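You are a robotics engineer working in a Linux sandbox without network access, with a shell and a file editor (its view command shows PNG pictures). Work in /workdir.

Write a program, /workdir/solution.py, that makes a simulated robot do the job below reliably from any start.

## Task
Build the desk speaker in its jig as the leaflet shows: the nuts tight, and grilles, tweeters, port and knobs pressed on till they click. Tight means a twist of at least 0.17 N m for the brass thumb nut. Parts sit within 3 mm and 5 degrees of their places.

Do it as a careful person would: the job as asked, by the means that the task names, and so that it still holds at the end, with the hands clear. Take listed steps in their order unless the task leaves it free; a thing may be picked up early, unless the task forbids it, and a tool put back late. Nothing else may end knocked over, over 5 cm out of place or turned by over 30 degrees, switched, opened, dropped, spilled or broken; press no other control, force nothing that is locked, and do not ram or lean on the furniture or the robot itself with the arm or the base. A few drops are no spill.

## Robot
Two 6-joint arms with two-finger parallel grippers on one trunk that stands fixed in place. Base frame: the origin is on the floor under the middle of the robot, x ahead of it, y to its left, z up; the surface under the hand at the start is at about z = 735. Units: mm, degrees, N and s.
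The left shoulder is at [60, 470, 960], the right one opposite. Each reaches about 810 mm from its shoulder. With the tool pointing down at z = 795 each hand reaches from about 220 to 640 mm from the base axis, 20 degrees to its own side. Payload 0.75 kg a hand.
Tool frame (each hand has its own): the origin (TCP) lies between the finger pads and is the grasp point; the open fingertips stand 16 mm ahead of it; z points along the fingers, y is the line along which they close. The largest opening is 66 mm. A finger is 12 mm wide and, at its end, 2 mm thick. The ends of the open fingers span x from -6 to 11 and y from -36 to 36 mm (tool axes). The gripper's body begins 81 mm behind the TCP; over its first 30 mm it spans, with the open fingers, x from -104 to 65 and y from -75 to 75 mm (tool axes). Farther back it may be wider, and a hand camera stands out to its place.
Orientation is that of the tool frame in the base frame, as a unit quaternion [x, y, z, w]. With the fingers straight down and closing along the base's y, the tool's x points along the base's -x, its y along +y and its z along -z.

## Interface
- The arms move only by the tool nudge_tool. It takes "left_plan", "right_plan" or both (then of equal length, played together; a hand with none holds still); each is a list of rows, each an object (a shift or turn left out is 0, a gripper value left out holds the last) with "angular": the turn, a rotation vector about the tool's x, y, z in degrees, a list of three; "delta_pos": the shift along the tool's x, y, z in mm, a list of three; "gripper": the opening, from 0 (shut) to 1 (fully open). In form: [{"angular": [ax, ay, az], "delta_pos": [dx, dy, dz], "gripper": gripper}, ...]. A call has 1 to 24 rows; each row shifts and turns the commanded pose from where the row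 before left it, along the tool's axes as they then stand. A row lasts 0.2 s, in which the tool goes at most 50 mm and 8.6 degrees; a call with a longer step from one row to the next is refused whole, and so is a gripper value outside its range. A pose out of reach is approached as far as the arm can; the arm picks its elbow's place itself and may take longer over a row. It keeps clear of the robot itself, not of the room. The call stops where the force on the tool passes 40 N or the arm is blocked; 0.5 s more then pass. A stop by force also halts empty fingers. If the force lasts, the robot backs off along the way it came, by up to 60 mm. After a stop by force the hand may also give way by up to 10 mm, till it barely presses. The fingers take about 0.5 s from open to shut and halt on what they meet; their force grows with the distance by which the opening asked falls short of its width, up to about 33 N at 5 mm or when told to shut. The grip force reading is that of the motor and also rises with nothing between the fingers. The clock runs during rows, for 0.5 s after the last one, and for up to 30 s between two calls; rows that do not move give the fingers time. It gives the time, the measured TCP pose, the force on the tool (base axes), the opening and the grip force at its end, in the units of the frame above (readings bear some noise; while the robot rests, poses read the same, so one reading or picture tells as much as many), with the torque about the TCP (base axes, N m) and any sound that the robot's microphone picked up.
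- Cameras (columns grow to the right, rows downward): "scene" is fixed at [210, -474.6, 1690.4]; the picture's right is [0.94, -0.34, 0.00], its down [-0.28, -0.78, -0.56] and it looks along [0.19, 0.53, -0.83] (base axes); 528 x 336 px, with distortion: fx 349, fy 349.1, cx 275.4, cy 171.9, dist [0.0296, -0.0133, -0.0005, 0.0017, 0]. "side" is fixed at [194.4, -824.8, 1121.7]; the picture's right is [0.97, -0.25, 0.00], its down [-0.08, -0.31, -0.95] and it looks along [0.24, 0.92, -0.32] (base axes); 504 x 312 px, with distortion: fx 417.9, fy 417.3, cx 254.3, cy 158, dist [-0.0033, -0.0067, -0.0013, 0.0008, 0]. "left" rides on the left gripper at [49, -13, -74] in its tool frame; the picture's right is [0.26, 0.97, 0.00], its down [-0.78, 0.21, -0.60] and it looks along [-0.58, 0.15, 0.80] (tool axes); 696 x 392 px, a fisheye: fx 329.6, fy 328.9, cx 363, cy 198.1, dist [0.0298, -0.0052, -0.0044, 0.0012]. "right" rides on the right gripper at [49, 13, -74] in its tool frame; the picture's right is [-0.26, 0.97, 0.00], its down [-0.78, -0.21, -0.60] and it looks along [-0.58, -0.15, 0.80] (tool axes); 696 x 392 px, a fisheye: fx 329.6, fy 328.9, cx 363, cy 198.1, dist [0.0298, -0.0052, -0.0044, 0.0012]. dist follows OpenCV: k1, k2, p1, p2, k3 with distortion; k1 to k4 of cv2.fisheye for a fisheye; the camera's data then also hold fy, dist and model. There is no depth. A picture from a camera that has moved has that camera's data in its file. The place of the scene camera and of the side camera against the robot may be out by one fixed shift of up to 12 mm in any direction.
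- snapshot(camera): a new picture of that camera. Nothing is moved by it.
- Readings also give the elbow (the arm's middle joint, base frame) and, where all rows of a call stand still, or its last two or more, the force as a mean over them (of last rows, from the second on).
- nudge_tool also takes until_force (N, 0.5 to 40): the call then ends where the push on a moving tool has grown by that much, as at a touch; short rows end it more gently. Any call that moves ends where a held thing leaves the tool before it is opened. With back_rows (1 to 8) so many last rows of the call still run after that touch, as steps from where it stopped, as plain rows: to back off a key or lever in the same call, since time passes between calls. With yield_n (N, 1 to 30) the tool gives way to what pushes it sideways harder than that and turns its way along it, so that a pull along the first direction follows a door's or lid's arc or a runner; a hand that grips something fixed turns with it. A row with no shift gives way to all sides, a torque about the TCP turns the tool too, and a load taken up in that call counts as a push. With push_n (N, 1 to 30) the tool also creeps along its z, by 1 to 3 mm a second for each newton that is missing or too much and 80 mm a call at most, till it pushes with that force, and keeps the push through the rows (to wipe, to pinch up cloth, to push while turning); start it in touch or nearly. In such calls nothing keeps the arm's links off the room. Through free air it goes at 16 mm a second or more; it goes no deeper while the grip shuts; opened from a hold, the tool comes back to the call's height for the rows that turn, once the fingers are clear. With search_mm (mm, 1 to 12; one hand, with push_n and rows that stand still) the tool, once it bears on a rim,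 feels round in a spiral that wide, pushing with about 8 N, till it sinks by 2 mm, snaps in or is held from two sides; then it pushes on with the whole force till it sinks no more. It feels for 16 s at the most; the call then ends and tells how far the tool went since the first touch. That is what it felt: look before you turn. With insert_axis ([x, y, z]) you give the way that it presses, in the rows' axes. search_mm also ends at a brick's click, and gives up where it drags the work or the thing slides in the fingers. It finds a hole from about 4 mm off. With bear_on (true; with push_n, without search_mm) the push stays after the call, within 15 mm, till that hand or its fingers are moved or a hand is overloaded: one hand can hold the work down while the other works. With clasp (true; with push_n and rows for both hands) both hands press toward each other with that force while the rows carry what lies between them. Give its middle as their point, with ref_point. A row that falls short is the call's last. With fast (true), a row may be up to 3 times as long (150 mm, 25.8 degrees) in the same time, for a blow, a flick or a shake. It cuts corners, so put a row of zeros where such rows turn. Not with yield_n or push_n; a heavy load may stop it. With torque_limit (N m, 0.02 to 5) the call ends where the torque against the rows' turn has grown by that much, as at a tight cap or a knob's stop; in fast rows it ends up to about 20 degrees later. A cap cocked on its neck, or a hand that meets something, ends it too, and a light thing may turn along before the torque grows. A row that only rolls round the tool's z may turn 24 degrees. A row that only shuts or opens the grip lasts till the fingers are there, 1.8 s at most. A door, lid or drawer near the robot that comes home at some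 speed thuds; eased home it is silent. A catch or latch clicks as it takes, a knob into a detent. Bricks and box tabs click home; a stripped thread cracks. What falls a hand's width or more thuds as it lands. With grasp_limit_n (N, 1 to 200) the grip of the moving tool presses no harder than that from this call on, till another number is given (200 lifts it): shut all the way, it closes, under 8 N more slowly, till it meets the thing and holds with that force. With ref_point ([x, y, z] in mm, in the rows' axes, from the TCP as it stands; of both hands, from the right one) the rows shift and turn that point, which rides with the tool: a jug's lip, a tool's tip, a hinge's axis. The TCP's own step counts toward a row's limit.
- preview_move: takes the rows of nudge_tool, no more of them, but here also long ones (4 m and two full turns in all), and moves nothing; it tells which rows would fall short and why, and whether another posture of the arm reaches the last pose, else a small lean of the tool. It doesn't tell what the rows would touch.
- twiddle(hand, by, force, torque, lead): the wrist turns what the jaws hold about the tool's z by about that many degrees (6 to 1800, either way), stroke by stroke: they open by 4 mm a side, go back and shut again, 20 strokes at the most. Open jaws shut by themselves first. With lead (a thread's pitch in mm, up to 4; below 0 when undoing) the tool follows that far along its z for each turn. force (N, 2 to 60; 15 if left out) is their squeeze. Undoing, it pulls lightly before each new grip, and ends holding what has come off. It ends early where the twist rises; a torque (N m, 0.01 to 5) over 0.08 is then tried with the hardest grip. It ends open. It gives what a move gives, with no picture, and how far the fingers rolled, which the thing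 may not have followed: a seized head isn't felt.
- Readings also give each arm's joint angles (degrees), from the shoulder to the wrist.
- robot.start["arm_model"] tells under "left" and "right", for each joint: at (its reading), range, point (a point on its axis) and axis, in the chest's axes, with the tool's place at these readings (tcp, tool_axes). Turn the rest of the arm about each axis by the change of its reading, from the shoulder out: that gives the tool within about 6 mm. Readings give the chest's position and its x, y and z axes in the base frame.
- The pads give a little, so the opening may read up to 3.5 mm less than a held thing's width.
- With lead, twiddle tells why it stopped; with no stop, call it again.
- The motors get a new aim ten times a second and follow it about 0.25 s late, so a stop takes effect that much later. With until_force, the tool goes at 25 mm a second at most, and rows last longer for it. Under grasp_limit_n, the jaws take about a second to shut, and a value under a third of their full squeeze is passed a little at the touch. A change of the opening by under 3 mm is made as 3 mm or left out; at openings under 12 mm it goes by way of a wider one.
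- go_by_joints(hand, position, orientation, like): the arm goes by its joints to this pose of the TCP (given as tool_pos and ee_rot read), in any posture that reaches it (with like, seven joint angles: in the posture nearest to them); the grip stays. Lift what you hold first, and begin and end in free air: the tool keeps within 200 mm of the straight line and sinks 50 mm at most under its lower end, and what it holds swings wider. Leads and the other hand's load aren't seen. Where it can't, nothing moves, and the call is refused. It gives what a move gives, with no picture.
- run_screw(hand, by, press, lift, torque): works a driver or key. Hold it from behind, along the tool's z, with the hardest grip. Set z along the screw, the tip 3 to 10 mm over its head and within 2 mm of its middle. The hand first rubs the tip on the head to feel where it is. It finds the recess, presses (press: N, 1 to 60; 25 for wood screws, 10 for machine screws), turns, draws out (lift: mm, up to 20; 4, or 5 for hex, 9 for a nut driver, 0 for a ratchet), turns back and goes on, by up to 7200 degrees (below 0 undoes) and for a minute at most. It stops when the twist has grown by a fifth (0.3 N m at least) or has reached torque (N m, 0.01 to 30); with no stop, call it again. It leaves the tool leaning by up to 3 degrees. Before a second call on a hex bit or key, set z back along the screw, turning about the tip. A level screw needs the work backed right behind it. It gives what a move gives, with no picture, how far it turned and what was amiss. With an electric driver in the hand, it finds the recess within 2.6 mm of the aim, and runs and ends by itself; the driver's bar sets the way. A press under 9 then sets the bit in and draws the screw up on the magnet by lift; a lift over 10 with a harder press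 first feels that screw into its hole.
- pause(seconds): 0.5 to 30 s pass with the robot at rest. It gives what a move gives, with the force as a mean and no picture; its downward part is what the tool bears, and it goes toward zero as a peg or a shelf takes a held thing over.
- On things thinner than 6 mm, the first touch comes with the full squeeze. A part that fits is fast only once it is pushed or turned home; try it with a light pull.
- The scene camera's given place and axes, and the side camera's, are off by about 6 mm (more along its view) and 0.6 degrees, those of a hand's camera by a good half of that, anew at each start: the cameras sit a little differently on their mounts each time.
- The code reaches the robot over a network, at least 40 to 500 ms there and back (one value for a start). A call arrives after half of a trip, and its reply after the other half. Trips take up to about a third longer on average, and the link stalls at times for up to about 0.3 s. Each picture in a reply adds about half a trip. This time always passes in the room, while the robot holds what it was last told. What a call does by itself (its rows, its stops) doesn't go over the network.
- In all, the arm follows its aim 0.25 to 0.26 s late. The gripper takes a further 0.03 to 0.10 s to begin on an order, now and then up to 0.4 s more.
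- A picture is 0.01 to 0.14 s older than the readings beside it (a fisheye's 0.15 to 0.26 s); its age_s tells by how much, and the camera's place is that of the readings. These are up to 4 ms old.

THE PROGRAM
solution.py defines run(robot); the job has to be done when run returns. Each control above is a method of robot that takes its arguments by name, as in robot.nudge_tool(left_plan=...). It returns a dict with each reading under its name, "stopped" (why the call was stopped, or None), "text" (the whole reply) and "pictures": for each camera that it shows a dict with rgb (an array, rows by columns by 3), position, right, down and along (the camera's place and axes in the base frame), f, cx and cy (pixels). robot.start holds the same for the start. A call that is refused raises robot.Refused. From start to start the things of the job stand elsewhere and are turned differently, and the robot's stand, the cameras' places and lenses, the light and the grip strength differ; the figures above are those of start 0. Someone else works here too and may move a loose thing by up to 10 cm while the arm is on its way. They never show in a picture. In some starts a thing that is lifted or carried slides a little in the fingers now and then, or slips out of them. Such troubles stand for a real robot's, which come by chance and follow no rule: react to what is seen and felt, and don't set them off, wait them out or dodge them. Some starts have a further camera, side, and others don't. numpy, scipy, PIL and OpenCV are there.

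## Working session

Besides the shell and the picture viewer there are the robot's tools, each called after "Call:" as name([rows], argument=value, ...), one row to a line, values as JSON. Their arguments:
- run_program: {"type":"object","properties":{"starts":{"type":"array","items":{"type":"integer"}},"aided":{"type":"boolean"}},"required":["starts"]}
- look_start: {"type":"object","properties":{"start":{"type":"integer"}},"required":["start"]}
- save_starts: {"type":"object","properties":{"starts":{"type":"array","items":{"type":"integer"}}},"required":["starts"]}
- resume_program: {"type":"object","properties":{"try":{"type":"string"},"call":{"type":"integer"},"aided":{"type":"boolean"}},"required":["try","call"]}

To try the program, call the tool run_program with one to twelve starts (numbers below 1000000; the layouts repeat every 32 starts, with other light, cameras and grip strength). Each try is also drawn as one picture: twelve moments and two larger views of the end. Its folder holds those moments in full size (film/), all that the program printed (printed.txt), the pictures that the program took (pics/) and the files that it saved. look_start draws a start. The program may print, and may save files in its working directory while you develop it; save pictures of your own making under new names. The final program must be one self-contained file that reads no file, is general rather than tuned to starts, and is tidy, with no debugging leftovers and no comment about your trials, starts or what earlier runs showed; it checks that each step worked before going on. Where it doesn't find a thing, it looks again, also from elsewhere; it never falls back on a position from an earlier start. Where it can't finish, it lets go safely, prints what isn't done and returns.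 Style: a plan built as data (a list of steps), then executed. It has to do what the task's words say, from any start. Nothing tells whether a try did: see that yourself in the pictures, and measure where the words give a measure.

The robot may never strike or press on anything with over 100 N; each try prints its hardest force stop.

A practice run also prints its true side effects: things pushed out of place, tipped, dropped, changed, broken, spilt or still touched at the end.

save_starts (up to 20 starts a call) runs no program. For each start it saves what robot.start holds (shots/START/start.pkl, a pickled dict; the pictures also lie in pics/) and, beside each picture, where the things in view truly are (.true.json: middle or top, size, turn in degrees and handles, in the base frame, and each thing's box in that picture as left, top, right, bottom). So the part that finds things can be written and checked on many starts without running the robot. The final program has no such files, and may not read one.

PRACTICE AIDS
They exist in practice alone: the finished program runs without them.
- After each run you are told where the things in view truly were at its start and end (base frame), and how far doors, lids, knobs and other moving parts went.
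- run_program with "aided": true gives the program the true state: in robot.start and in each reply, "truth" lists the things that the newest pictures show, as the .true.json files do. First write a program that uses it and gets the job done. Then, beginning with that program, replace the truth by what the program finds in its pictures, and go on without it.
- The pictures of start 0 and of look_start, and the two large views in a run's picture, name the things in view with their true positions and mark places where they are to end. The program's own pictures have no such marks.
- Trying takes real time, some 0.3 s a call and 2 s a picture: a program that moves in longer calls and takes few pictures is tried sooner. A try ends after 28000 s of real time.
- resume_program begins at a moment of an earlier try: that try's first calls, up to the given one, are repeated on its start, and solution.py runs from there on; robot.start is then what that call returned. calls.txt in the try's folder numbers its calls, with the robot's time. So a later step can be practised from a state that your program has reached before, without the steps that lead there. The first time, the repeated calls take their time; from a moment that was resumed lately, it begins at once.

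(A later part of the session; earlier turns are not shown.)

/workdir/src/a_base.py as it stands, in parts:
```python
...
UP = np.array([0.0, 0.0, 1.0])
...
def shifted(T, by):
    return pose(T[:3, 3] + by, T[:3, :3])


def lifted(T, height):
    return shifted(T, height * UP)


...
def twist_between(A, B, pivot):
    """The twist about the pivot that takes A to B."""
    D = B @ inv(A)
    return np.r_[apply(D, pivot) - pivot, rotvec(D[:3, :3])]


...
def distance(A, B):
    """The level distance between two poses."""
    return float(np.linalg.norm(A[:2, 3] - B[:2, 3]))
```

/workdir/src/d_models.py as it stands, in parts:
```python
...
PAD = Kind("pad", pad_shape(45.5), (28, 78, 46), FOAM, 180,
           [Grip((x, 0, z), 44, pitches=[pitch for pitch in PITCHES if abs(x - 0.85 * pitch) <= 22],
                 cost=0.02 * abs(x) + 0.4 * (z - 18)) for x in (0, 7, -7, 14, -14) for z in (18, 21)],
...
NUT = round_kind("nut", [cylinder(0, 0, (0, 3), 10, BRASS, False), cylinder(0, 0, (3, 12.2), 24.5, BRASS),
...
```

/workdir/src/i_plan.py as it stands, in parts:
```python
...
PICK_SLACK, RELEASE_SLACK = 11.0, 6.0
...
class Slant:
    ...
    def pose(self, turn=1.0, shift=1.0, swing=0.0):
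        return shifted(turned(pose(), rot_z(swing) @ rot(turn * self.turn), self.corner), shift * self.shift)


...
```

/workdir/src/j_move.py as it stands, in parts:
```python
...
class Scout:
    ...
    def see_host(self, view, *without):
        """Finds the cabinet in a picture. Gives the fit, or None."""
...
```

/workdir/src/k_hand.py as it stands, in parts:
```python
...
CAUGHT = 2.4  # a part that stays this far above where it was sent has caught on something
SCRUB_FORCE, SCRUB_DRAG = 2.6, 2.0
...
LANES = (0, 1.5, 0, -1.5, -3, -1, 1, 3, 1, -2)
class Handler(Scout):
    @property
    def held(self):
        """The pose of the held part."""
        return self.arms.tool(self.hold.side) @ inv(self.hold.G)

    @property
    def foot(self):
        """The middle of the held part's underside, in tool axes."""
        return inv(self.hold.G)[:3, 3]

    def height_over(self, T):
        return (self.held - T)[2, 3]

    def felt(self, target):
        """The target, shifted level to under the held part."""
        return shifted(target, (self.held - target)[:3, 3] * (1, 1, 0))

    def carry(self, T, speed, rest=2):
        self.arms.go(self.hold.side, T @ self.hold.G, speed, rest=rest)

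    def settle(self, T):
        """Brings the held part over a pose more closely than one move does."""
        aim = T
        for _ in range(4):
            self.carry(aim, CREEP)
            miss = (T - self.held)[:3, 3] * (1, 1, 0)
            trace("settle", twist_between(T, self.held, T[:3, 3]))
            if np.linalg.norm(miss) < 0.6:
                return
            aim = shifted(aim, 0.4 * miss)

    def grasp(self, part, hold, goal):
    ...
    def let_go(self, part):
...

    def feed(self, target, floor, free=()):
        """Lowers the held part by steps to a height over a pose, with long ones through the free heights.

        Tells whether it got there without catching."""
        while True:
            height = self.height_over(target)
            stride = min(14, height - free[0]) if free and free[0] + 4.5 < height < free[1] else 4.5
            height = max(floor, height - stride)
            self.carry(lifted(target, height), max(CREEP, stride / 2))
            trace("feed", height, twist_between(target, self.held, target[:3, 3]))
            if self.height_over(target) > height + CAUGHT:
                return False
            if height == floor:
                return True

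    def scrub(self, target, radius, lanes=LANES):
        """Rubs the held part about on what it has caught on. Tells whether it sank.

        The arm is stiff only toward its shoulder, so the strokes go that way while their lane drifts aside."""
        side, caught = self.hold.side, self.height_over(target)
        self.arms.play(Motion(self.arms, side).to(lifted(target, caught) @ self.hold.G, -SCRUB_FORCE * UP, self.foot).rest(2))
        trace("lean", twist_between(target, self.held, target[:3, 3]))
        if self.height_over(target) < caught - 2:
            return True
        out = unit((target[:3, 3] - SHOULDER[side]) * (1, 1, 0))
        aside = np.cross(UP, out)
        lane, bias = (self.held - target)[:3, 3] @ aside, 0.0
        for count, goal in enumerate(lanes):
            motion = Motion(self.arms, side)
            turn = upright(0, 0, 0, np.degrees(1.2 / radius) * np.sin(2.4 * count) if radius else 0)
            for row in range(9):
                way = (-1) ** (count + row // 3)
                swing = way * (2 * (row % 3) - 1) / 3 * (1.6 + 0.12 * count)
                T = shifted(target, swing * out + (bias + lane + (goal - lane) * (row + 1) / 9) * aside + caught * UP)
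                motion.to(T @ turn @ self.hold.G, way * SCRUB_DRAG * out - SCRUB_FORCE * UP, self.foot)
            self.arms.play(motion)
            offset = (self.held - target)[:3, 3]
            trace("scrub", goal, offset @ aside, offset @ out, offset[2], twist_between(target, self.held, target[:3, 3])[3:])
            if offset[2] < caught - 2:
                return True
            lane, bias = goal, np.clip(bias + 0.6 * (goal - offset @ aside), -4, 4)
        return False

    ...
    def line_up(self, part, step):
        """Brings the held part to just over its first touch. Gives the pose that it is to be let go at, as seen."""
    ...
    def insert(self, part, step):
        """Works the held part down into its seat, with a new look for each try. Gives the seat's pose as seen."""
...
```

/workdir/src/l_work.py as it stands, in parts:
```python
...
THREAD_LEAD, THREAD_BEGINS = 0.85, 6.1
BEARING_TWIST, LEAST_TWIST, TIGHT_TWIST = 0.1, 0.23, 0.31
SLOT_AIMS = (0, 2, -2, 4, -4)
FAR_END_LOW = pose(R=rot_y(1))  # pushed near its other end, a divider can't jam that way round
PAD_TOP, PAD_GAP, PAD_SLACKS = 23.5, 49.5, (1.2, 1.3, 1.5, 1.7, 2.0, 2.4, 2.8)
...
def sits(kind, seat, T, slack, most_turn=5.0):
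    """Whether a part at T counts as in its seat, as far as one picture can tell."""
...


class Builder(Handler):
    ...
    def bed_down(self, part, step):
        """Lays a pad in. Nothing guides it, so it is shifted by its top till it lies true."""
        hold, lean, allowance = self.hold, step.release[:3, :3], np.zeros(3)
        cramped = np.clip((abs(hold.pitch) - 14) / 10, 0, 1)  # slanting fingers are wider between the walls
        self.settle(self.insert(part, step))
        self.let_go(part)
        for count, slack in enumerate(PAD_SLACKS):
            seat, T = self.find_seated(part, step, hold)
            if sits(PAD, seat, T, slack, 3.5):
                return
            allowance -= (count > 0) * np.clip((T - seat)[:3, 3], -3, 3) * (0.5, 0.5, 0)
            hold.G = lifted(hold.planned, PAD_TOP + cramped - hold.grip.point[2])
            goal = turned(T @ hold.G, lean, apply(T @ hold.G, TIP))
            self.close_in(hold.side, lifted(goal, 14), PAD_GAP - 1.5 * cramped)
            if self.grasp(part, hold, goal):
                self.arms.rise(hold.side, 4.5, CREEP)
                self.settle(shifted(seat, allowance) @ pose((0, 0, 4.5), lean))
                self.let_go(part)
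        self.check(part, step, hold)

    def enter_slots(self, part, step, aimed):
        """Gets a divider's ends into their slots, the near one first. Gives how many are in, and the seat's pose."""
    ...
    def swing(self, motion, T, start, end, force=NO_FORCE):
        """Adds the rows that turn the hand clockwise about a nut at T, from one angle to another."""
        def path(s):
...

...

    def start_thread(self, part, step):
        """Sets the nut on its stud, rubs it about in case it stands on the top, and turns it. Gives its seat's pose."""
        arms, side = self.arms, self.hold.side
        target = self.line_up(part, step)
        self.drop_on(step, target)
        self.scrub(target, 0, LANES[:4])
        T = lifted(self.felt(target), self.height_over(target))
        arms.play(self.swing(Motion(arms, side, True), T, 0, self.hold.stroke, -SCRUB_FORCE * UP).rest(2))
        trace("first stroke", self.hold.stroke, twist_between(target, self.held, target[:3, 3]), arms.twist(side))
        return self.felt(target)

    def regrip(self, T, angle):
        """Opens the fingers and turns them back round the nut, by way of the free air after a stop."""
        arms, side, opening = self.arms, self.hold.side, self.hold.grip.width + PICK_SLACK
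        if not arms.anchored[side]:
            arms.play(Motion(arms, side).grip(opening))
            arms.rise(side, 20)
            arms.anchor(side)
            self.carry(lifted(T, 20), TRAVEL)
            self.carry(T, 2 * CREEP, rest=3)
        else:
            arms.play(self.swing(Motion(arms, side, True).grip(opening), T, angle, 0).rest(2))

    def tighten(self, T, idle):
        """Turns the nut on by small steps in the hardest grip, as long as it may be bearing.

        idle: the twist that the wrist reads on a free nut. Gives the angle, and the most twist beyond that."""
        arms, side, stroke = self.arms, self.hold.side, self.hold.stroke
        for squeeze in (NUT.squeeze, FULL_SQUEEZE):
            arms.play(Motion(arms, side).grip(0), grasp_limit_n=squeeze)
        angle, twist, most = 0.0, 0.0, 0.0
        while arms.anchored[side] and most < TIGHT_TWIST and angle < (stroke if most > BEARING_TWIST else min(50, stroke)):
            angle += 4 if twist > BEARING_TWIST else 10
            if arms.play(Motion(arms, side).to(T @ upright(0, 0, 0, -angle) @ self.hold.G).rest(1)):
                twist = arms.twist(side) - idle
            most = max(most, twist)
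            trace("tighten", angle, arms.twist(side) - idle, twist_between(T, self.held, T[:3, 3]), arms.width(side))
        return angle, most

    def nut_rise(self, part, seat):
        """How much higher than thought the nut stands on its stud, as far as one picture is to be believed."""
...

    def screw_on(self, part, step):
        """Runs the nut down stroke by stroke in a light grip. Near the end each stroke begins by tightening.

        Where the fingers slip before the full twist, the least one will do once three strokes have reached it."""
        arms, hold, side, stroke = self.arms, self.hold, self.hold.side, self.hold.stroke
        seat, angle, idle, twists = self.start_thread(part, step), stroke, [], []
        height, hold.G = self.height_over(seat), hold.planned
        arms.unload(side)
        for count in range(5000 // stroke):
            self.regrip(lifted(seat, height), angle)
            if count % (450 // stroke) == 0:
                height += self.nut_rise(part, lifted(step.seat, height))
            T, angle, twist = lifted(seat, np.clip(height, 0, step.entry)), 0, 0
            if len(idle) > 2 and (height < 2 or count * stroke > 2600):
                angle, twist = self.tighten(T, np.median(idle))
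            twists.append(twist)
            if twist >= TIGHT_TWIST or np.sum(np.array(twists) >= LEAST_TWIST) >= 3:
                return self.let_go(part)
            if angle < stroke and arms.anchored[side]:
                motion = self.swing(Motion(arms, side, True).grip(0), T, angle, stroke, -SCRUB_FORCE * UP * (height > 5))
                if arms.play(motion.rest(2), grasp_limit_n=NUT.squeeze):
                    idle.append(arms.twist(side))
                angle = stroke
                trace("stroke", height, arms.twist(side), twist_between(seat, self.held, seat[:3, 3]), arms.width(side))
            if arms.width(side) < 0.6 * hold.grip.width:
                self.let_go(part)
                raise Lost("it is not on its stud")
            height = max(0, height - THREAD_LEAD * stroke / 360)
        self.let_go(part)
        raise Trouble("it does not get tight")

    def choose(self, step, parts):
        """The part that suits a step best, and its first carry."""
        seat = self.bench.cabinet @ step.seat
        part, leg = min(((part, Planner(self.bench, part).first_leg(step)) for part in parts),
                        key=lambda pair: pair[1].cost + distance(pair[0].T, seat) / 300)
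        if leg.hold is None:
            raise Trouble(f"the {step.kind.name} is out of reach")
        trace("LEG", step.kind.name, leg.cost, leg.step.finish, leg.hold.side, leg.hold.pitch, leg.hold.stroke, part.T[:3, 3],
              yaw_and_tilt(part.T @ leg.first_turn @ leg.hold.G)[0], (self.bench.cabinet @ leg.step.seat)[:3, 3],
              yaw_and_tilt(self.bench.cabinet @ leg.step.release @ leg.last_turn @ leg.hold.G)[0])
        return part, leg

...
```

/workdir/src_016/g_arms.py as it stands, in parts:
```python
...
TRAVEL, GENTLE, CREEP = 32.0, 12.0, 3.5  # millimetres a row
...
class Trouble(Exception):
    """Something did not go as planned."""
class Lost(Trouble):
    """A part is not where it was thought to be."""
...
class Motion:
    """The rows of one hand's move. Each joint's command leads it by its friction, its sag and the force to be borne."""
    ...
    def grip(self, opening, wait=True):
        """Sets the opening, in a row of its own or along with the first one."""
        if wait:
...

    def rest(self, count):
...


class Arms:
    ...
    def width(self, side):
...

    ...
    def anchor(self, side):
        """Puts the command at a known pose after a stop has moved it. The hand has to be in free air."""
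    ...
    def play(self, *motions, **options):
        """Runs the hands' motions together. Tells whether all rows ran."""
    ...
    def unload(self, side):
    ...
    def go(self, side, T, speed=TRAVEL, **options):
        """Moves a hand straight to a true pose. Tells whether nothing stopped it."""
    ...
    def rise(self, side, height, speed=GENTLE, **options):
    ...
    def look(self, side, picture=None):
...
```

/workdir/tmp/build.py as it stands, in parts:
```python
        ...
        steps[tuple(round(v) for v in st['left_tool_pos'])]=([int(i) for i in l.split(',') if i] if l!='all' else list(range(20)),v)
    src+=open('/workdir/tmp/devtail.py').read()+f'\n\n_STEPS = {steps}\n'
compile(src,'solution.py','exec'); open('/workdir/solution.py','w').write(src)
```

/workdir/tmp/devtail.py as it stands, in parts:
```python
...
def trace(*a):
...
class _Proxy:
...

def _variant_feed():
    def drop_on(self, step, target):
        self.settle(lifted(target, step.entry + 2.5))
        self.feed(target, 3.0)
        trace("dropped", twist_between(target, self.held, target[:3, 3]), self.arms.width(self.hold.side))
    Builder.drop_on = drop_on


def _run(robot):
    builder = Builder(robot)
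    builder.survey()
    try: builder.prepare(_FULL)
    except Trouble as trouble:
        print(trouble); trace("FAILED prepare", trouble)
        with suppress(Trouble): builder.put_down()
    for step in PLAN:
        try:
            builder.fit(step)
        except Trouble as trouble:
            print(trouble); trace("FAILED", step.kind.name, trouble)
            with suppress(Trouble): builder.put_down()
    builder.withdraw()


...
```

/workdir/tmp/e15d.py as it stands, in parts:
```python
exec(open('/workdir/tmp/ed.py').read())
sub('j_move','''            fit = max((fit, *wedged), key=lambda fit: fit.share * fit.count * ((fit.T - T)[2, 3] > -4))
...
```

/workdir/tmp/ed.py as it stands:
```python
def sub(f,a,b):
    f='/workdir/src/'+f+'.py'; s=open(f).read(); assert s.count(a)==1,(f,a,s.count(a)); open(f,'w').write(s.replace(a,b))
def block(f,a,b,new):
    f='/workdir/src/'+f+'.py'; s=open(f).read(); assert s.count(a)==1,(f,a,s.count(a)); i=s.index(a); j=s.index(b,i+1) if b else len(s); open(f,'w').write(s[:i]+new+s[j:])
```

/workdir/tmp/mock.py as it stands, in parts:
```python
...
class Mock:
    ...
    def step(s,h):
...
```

```bash
cd /workdir; cp -r src src_017; cat > tmp/e1.py <<'EOF'
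exec(open('/workdir/tmp/ed.py').read())
sub('k_hand','''    def carry(self, T, speed, rest=2):
        self.arms.go(self.hold.side, T @ self.hold.G, speed, rest=rest)
''','''    def carry(self, T, speed, rest=2):
        """Takes the held part to a pose. Tells whether nothing stopped it."""
        return self.arms.go(self.hold.side, T @ self.hold.G, speed, rest=rest)
''')
sub('k_hand','''        """Brings the held part over a pose more closely than one move does."""
        aim = T
        for _ in range(4):
            self.carry(aim, CREEP)
            miss = (T - self.held)[:3, 3] * (1, 1, 0)
            trace("settle", twist_between(T, self.held, T[:3, 3]))
            if np.linalg.norm(miss) < 0.6:
                return
            aim = shifted(aim, 0.4 * miss)
''','''        """Brings the held part over a pose more closely than one move does."""
        aim = T
        for _ in range(4):
            ran = self.carry(aim, CREEP)
            miss = (T - self.held)[:3, 3] * (1, 1, 0)
            trace("settle", twist_between(T, self.held, T[:3, 3]))
            if not ran or np.linalg.norm(miss) < 0.6:
                return
            aim = shifted(aim, 0.4 * miss)
''')
sub('k_hand','''            self.carry(lifted(target, height), max(CREEP, stride / 2))
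            trace("feed", height, twist_between(target, self.held, target[:3, 3]))
            if self.height_over(target) > height + CAUGHT:
''','''            ran = self.carry(lifted(target, height), max(CREEP, stride / 2))
            trace("feed", height, twist_between(target, self.held, target[:3, 3]))
            if not ran or self.height_over(target) > height + CAUGHT:
''')
sub('k_hand','''        side, caught = self.hold.side, self.height_over(target)
        self.arms.play(''','''        side, caught = self.hold.side, self.height_over(target)
        if not self.arms.anchored[side]:
            return False
        self.arms.play(''')
sub('k_hand','''            self.arms.play(motion)
            offset = (self.held - target)[:3, 3]
''','''            if not self.arms.play(motion):
                break
            offset = (self.held - target)[:3, 3]
''')
sub('k_hand','''2 * CREEP, rest=3)

    def square''','''2 * CREEP, rest=3)
        self.arms.anchor(self.hold.side)

    def square''')
block('l_work','    def drop_on(','    def tighten(','''    def start_thread(self, part, step):
        """Sets the nut on its stud, rubs it about in case it stands on the top, and turns it once.

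        Gives its seat's pose and its height over that. The jolt of the thread as it takes may stop the arm."""
        arms, side = self.arms, self.hold.side
        target = self.line_up(part, step)
        arms.unload(side)
        self.settle(lifted(target, step.entry + 2.5))
        if arms.anchored[side]:
            self.feed(target, 3.0)
            trace("dropped", twist_between(target, self.held, target[:3, 3]), arms.width(side))
            self.scrub(target, 0, LANES[:4])
        T = lifted(self.felt(target), self.height_over(target))
        if arms.anchored[side] and arms.play(self.swing(Motion(arms, side, True), T, 0, self.hold.stroke, -SCRUB_FORCE * UP).rest(2)):
            trace("first stroke", self.hold.stroke, twist_between(target, self.held, target[:3, 3]), arms.twist(side))
            return self.felt(target), self.height_over(target)
        if not self.missed and self.height_over(target) > step.entry + 6:
            raise Trouble("it does not get on its stud")
        return target, THREAD_BEGINS

    def regrip(self, T, angle):
        """Opens the fingers and turns them back round the nut, by way of the free air after a stop or a miss."""
        arms, side, opening = self.arms, self.hold.side, self.hold.grip.width + PICK_SLACK
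        if self.missed or not arms.anchored[side]:
            arms.play(Motion(arms, side).grip(opening))
            arms.rise(side, 20)
            arms.anchor(side)
            self.carry(lifted(T, 20), TRAVEL)
            self.carry(T, 2 * CREEP, rest=3)
        else:
            arms.play(self.swing(Motion(arms, side, True).grip(opening), T, angle, 0).rest(2))

''')
block('l_work','    def screw_on(','    def choose(','''    def screw_on(self, part, step):
        """Runs the nut down stroke by stroke in a light grip. Near the end each stroke begins by tightening.

        Where the fingers slip before the full twist, the least one will do once three strokes have reached it."""
        arms, hold, side, stroke = self.arms, self.hold, self.hold.side, self.hold.stroke
        seat, height = self.start_thread(part, step)
        hold.G, angle, idle, twists, misses = hold.planned, stroke, [], [], 0
        for count in range(5000 // stroke):
            self.regrip(lifted(seat, height), angle)
            if misses or count % (450 // stroke) == 0:
                height += self.nut_rise(part, lifted(step.seat, height))
            T, angle, twist, squeeze = lifted(seat, np.clip(height, 0, step.entry)), 0, 0, NUT.squeeze
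            if len(idle) > 2 and (height < 2 or count * stroke > 2600):
                (angle, twist), squeeze = self.tighten(T, np.median(idle)), FIRM_SQUEEZE
            twists.append(twist)
            if twist >= TIGHT_TWIST or np.sum(np.array(twists) >= LEAST_TWIST) >= 3:
                return self.let_go(part)
            if angle < stroke and arms.anchored[side]:
                motion = self.swing(Motion(arms, side, True).grip(0), T, angle, stroke, -SCRUB_FORCE * UP * (height > 5))
                if arms.play(motion.rest(2), grasp_limit_n=squeeze) and not angle:
                    idle.append(arms.twist(side))
                angle = stroke
                trace("stroke", height, arms.twist(side), twist_between(seat, self.held, seat[:3, 3]), arms.width(side))
            misses = misses + 1 if self.missed else 0
            if misses > 1:
                self.let_go(part)
                raise Lost("it is not on its stud")
            height = max(0, height - THREAD_LEAD * stroke / 360)
        self.let_go(part)
        raise Trouble("it does not get tight")

''')
sub('l_work','BEARING_TWIST, LEAST_TWIST, TIGHT_TWIST = 0.1, 0.23, 0.31\n','BEARING_TWIST, LEAST_TWIST, TIGHT_TWIST = 0.1, 0.23, 0.31\nFIRM_SQUEEZE = 14\n')
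sub('k_hand','''    def height_over(self, T):''','''    @property
    def missed(self):
        """Whether the fingers have shut on nothing."""
        return self.arms.width(self.hold.side) < 0.6 * self.hold.grip.width

    def height_over(self, T):''')
sub('l_work','''        self.settle(self.insert(part, step))
        self.let_go(part)
''','''        aimed = self.insert(part, step)
        self.settle(aimed)
        host = self.see_host(self.arms.look(hold.side))
        if host and distance(host.T @ step.release, aimed) < 7:
            self.settle(shifted(aimed, (host.T @ step.release - aimed)[:3, 3] * (1, 1, 0)))
        self.let_go(part)
''')
sub('l_work','if sits(PAD, seat, T, slack, 3.5):','if sits(PAD, seat, T, max(slack, 2.4 * cramped), 3.5):')
sub('l_work','''                self.settle(shifted(seat, allowance) @ pose((0, 0, 4.5), lean))
                self.let_go(part)
''','''                self.settle(shifted(seat, allowance) @ pose((0, 0, 4.5), lean))
                self.let_go(part)
            elif cramped:
                break
''')
s=open('/workdir/tmp/devtail.py').read(); i=s.index('def _variant_feed'); j=s.index('def _run(robot)'); open('/workdir/tmp/devtail.py','w').write(s[:i]+s[j:])
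EOF
python3 tmp/e1.py; grep -n "SQUEEZE" src/*.py | head -20; cat tmp/g3.py
```

```text
src/d_models.py:65:FULL_SQUEEZE, LIGHT_SQUEEZE = 200, 6
src/d_models.py:91:                 foot=TABLE, weight=0.3, squeeze=FULL_SQUEEZE, crisp=True, rim=None):
src/d_models.py:130:           weight=0.0, squeeze=LIGHT_SQUEEZE, crisp=False)
src/d_models.py:132:                         spot(0, 0, 12.2, 6, (130, 100, 30))], 12.2, 24.5, BRASS, 3.0, plain=True, squeeze=LIGHT_SQUEEZE)
src/l_work.py:10:FIRM_SQUEEZE = 14
src/l_work.py:198:        for squeeze in (NUT.squeeze, FULL_SQUEEZE):
src/l_work.py:230:                (angle, twist), squeeze = self.tighten(T, np.median(idle)), FIRM_SQUEEZE
from g1 import *
import dev
dev.trace=lambda *a:None
for s in map(int,sys.argv[1:]):
    b=bench_of(s); C=b.cabinet; out=[]
    for st in PLAN[:4]: b.mark_fitted(b.loose(st.kind)[0],st.seat)
    for st in PLAN[4:6]:
        p,leg=min(((p,Planner(b,p).first_leg(st)) for p in b.loose(PAD)),key=lambda pl:pl[1].cost+distance(pl[0].T,C@st.seat)/300)
        t='%.1f %s p%d'%(leg.cost,leg.hold.side[0],leg.hold.pitch)
        if leg.step is not st:
            p.T=C@leg.step.seat; leg=Planner(b,p).first_leg(st); t+=' -> %s p%d'%(leg.hold.side[0],leg.hold.pitch)
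        out.append(t+' x%d z%d'%(leg.hold.grip.point[0],leg.hold.grip.point[2])); b.mark_fitted(p,st.seat)
    print(s,C[:2,3].astype(int),out,flush=True)
```

```bash
cd /workdir; cat src/d_models.py
```

```text
# ---------------------------------------------------------------------------------------------
# The kit. Each part's origin is the middle of its underside, its axes are the cabinet's when fitted
# ---------------------------------------------------------------------------------------------

GREY, PLY, WALNUT, SHADOW = (165, 165, 162), (235, 190, 130), (125, 85, 55), (45, 35, 25)
BLACK, BRASS, SILVER, WHITE = (35, 33, 32), (215, 165, 45), (215, 215, 215), (235, 232, 222)
RED, GREEN, BLUE, FOAM = (200, 25, 28), (20, 125, 55), (15, 100, 200), (215, 200, 105)
STEEL = (150, 155, 147)

CABINET_FOOT = TABLE - 0.7
FLOOR, RIM, FACE, STUD_TOP, SHAFT_TOP = 8.8, 69.7, 78.7, 87.0, 89.8
END_WALL = 135.5
SIGNS = (1, -1)
STUDS = [(-50, 120), (50, 120), (-50, -120), (50, -120)]


def cabinet_solids():
    solids = [box((-61, 61), (-131, 131), (0, FLOOR), (200, 160, 110), False)]
    solids += [cylinder(x, y, (RIM, STUD_TOP), 5, SILVER) for x, y in STUDS]
    for s in SIGNS:
        solids += [box((s * 61, s * 70), (-140, 140), (0, RIM), WALNUT),
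                   box((-61, 61), (s * 131, s * 140), (0, RIM), WALNUT),
                   box((s * 60.99, s * 61), (-131, 131), (FLOOR, FLOOR + 0.01), WALNUT),
                   box((-61, 61), (s * 130.99, s * 131), (FLOOR, FLOOR + 0.01), WALNUT),
                   cylinder(16, s * 21, (FLOOR, 17.7), 4, (170, 115, 20)),
                   box((-48.2, -3.8), (s * 33.9, s * 36.7), (FLOOR, 16.3), BLACK),
                   box((-48.2, -45.4), (s * 14.4, s * 36.7), (FLOOR, 16.3), BLACK),
                   box((-6.6, -3.8), (s * 14.4, s * 36.7), (FLOOR, 16.3), BLACK)]
        for u in SIGNS:
            solids += [box((u * 39.3, u * 61), (s * 109.3, s * 131), (FLOOR, RIM), PLY)]
            solids += [box((u * 55.1, u * 61), (s * 42 + k * 3.4, s * 42 + k * 8.5), (FLOOR, 66.9), PLY)
                       for k in SIGNS]
    return solids


def baffle_solids(z=0.0):
    holes = [(-26, 0, 28)] + [(x, y, 6.3) for x, y in STUDS]
    for s in SIGNS:
        holes += [(-18, s * 78, 42), (38, s * 78, 24), (39, s * 16, 9)]
    return [box((-70, 70), (-140, 140), (z, z + 9), (245, 195, 125))] + [
        spot(x, y, z + 9, diameter, SHADOW) for x, y, diameter in holes]


def closed_cabinet_solids():
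    return [box((-70, 70), (-140, 140), (0, RIM), WALNUT), *baffle_solids(RIM),
            *[cylinder(x, y, (FACE, STUD_TOP), 5, SILVER) for x, y in STUDS],
            *[cylinder(39, s * 16, (FACE, SHAFT_TOP - 1), 6, STEEL) for s in SIGNS]]


def amplifier_solids():
    solids = [box(span(0, 44.4), span(0, 56.8), (0, 1.6), GREEN), box((-19.1, -5.1), span(0, 21.6), (1.6, 20.5), BLACK)]
    for s in SIGNS:
        solids += [box(span(8, 17.3), span(s * 16, 15.3), (1.6, 24.55), (60, 130, 85), False),
                   box(span(8, 17.3), span(s * 16, 15.3), (24.55, 24.6), WHITE),
                   cylinder(8, s * 16, (24.6, 78.5), 6, STEEL), spot(8, s * 16, 80.5, 4.2, WHITE),
                   spot(-15, s * 21, 1.6, 4.3, (75, 85, 72))]
    return solids


def pad_shape(width):
    return Cushion(78, width, 28, FOAM)


FULL_SQUEEZE, LIGHT_SQUEEZE = 200, 6
OUTWARD_PITCHES = (0, 8, 16, 20, 24, 28, 32, 40)
PITCHES = OUTWARD_PITCHES + (-10, -20, -30)


class Grip:
    """Where the fingertips go on a part, how the hand may be turned there, and what counts against it."""

    def __init__(self, point, width, yaws=(0,), pitches=PITCHES, cost=0.0):
        self.point, self.width, self.cost = np.array(point, float), width, cost
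        self.turns = list(product(yaws, pitches))

    def tool(self, yaw, pitch):
        """The tool's pose in the part's axes, with the fingertips' lowest corner at the grip's height."""
        R = pointing(yaw, pitch)
        return pose(self.point + TIP_HALF_WIDTH * abs(R[2, 0]) * UP - R @ TIP, R)


class Kind:
    """A sort of part.

    outline: the height and size of its plainest rim. period: the least turn that leaves it the same.
    foot: the height that it lies at in the kit. crisp: whether its edges tell how far away it is.
    rim: the opening at which the fingertips bear on its rim, to press it home."""

    def __init__(self, name, shape, outline, colour, period, grips,
                 foot=TABLE, weight=0.3, squeeze=FULL_SQUEEZE, crisp=True, rim=None):
        self.name, self.shape, self.colour = name, shape, np.array(colour, float)
        self.level, self.size, self.period, self.grips = outline[0], outline[1:], period, grips
        self.foot, self.weight, self.squeeze, self.crisp, self.rim = foot, weight, squeeze, crisp, rim
        self.round = len(self.size) == 1
        self.height = self.shape.high[2]
        self.radius = self.size[0] / 2 if self.round else float(np.hypot(*self.shape.high[:2]))
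        self.middle = self.height / 2 * UP


def round_kind(name, solids, level, diameter, colour, grip_height, plain=False, **more):
    return Kind(name, Shape(solids, 1.5, plain), (level, diameter), colour, 15, [Grip((0, 0, grip_height), diameter)], **more)


CABINET = Kind("cabinet", Shape(cabinet_solids()), (RIM, 140, 280), (150, 110, 70), 180, [])
CLOSED_CABINET = Shape(closed_cabinet_solids())
# One finger goes into the port's hole, and the more it slants, the farther forward.
BAFFLE = Kind("baffle", Shape(baffle_solids()), (9, 140, 280), PLY, 360,
              [Grip((-53.8, s * pitch / 6, pitch / 20 - 1), 32.5, (s * 90,), (pitch,), 0.4 * max(0, pitch - 28))
               for s in SIGNS for pitch in (0, 8, 16, 24, 28, 32, 36)], foot=TABLE + 20, weight=2.0)
# By one of its shafts the amplifier can be held from any side on which the other is out of the fingers' way.
SHAFT_GRIPS = [Grip(rot_z(yaw) @ (3, 0, 0) + (8, s * 16, 63), 6, (yaw,), (26, 30, 34, 38, 42, 46), 8.0)
               for s in SIGNS for yaw in range(-90 * s - 105, -90 * s + 106, 15)]
AMPLIFIER = Kind("amplifier", Shape(amplifier_solids(), 2.0, plain=True), (1.6, 44.4, 56.8), (70, 125, 85), 360,
                 [Grip((8, 0, 12), 47.4, (0, 180)), Grip((4, 0, 17), 47.4, (0, 180), cost=0.8),
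                  Grip((8, 0, 62), 38, (0, 180), cost=3.5), *SHAFT_GRIPS])
BATTERY = Kind("battery", Shape([box(span(0, 34.7), span(0, 63.2), (1, 18.3), BLUE),
                                 box(span(0, 16.4), span(0, 50.8), (18.3, 18.6), WHITE)], 2.0),
               (17, 37, 66), (100, 150, 210), 180,
               [Grip((0, y, z), 37, (90,), cost=0.03 * abs(y) + 0.2 * (z - 9))
                for y in (0, 10, -10, 20, -20, 26, -26) for z in (9, 12)], weight=0.9)
# Held off its middle, a divider's near end shows to the camera.
DIVIDER = Kind("divider", Shape([box(span(0, 120), span(0, 4.9), (0, 60), PLY)], 2.0, plain=True),
               (60, 120.8, 6), PLY, 180,
               [Grip((-30, 0, z), 6, pitches=OUTWARD_PITCHES, cost=0.1 * (z - 35)) for z in (35, 43)],
               foot=TABLE + 5, crisp=False)
PAD = Kind("pad", pad_shape(45.5), (28, 78, 46), FOAM, 180,
           [Grip((x, 0, z), 44, pitches=[pitch for pitch in PITCHES if abs(x - 0.85 * pitch) <= 22],
                 cost=0.02 * abs(x) + 0.4 * (z - 18)) for x in (0, 7, -7, 14, -14) for z in (18, 21)],
           weight=0.0, squeeze=LIGHT_SQUEEZE, crisp=False)
NUT = round_kind("nut", [cylinder(0, 0, (0, 3), 10, BRASS, False), cylinder(0, 0, (3, 12.2), 24.5, BRASS),
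                         spot(0, 0, 12.2, 6, (130, 100, 30))], 12.2, 24.5, BRASS, 3.0, plain=True, squeeze=LIGHT_SQUEEZE)
DRIVER = round_kind("driver", [cylinder(0, 0, (0, 11), 32, BLACK), cylinder(0, 0, (11, 16), 33, BLACK, False),
                               cylinder(0, 0, (16, 21.6), 38, BLACK, False), cylinder(0, 0, (21.6, 29.1), 51.6, SILVER),
                               spot(0, 0, 32.1, 42, SILVER)], 29.1, 51.6, SILVER, 22.0, plain=True)
GRILLE = round_kind("grille", [cylinder(0, 0, (0, 14.2), 58, (45, 45, 45))], 14.2, 58, (60, 60, 60), 5.0, rim=50)
TWEETER = round_kind("tweeter", [cylinder(0, 0, (0, 10.5), 23, BLACK), cylinder(0, 0, (10.5, 19), 32.3, SILVER),
                                 spot(0, 0, 19, 21.4, (70, 68, 68))], 19, 32.3, (130, 130, 130), 11.5, rim=27)
PORT = round_kind("port", [cylinder(0, 0, (0, 35.4), 27.4, BLACK), cylinder(0, 0, (35.4, 42.1), 39, (50, 48, 46)),
                           spot(0, 0, 42.1, 26.9, (12, 12, 12))], 42.1, 39, BLACK, 35.5, rim=31)
KNOB = round_kind("knob", [cylinder(0, 0, (0, 15.5), 20.2, RED)], 15.5, 20.2, RED, 5.0, rim=8)

RACK_SLOTS = (22, -22)
RACK = Shape([box(span(0, 84), (y + s * 3.5, y + s * 13), (-5, 18), WALNUT, False) for s in SIGNS for y in RACK_SLOTS])
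FULL_RACK = Kind("divider rack", Shape(RACK.solids + [box(span(0, 120.8), span(y, 6), (0, 60), PLY) for y in RACK_SLOTS]),
                 (60, 120.8, 50), (150, 115, 70), 180, [], foot=DIVIDER.foot)
REST = Shape([box(span(0, 96), span(0, 94), (-20, -0.1), PLY)])
JIG = Shape([box((u * 41, u * 86), (s * 105, s * 161), (0, 17), PLY) for u in SIGNS for s in SIGNS])

# ---------------------------------------------------------------------------------------------
# The hand, in tool axes
# ---------------------------------------------------------------------------------------------

MIRROR = {"left": 1, "right": -1}
FULL_OPENING = 66.0
TIP = np.array([4.5, 0.0, 15.0])
TIP_HALF_WIDTH = 5.0
PINCH = TIP - 6 * UP
# Sections through a finger: z, its two ends along x, and its two faces outward of the opening.
FINGER = [(14.3, (-0.5, 9.5), (0.0, 1.8)), (-38.0, (-19.0, 20.1), (4.8, 22.9)),
          (-50.0, (-23.5, 28.0), (5.0, 36.0)), (-81.0, (-34.0, 30.0), (6.0, 38.0))]
# The undersides of the left hand's body, its far bracket and its camera: two ends as x and z, and the span along y.
HAND_FACES = [((-32, -81), (34, -81), (-75, 75)), ((-32, -105), (-104, -98), (-25, 25)),
              ((34, -86), (57, -69), (-30, 1)), ((57, -69), (76, -85), (-30, 1))]


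def finger_pieces(width):
    """The corners of the convex pieces of both fingers."""
    return [np.array([(x, s * (width / 2 + y), z) for z, xs, ys in pair for x in xs for y in ys])
            for s in SIGNS for pair in zip(FINGER, FINGER[1:])]


class FingerOutline:
    """The dark outline of the open fingers, as a hand's own camera sees it."""

    def __init__(self, width):
        (z0, x0, y0), (z1, x1, y1) = FINGER[:2]
        lines = [((x1[0], y1[0], z1), (x0[0], y0[0], z0), 18), ((x0[0], y0[0], z0), (x0[1], y0[0], z0), 4),
                 ((x0[1], y0[1] * 0.7, z0), (x1[1], y1[1], z1), 22)]
        rows = []
        for s in SIGNS:
            for start, end, count in lines:
                start, end = ((np.add(p, (0, width / 2, 0))) * (1, s, 1) for p in (start, end))
                along = np.linspace(0, 1, count + 2)[1:-1, None]
                rows.append(np.c_[start + along * (end - start), np.tile(-s * unit(end - start), (count, 1))])
        self.rows = np.vstack(rows)

    def seen(self, view, T, others=(), most=None):
        return self.rows, unit(np.ones((len(self.rows), 3)))


@cache
def hand_points(side, width):
    """Points spread over the fingers and over the underside of the hand's body."""
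    points = []
    for (z0, xs0, ys0), (z1, xs1, ys1) in zip(FINGER, FINGER[1:]):
        for s in np.linspace(0, 1, int((z0 - z1) / 3.5)):
            xs, ys = np.add(xs0, s * np.subtract(xs1, xs0)), np.add(ys0, s * np.subtract(ys1, ys0))
            points += [(x, sign * (width / 2 + y), z0 + s * (z1 - z0))
                       for x in np.linspace(*xs, 5) for y in ys for sign in SIGNS]
    for start, end, ys in HAND_FACES:
        points += [(x, MIRROR[side] * y, z) for x, z in np.linspace(start, end, 7)
                   for y in np.linspace(*ys, 5 + (ys[1] - ys[0]) // 12)]
    return np.array(points)
```

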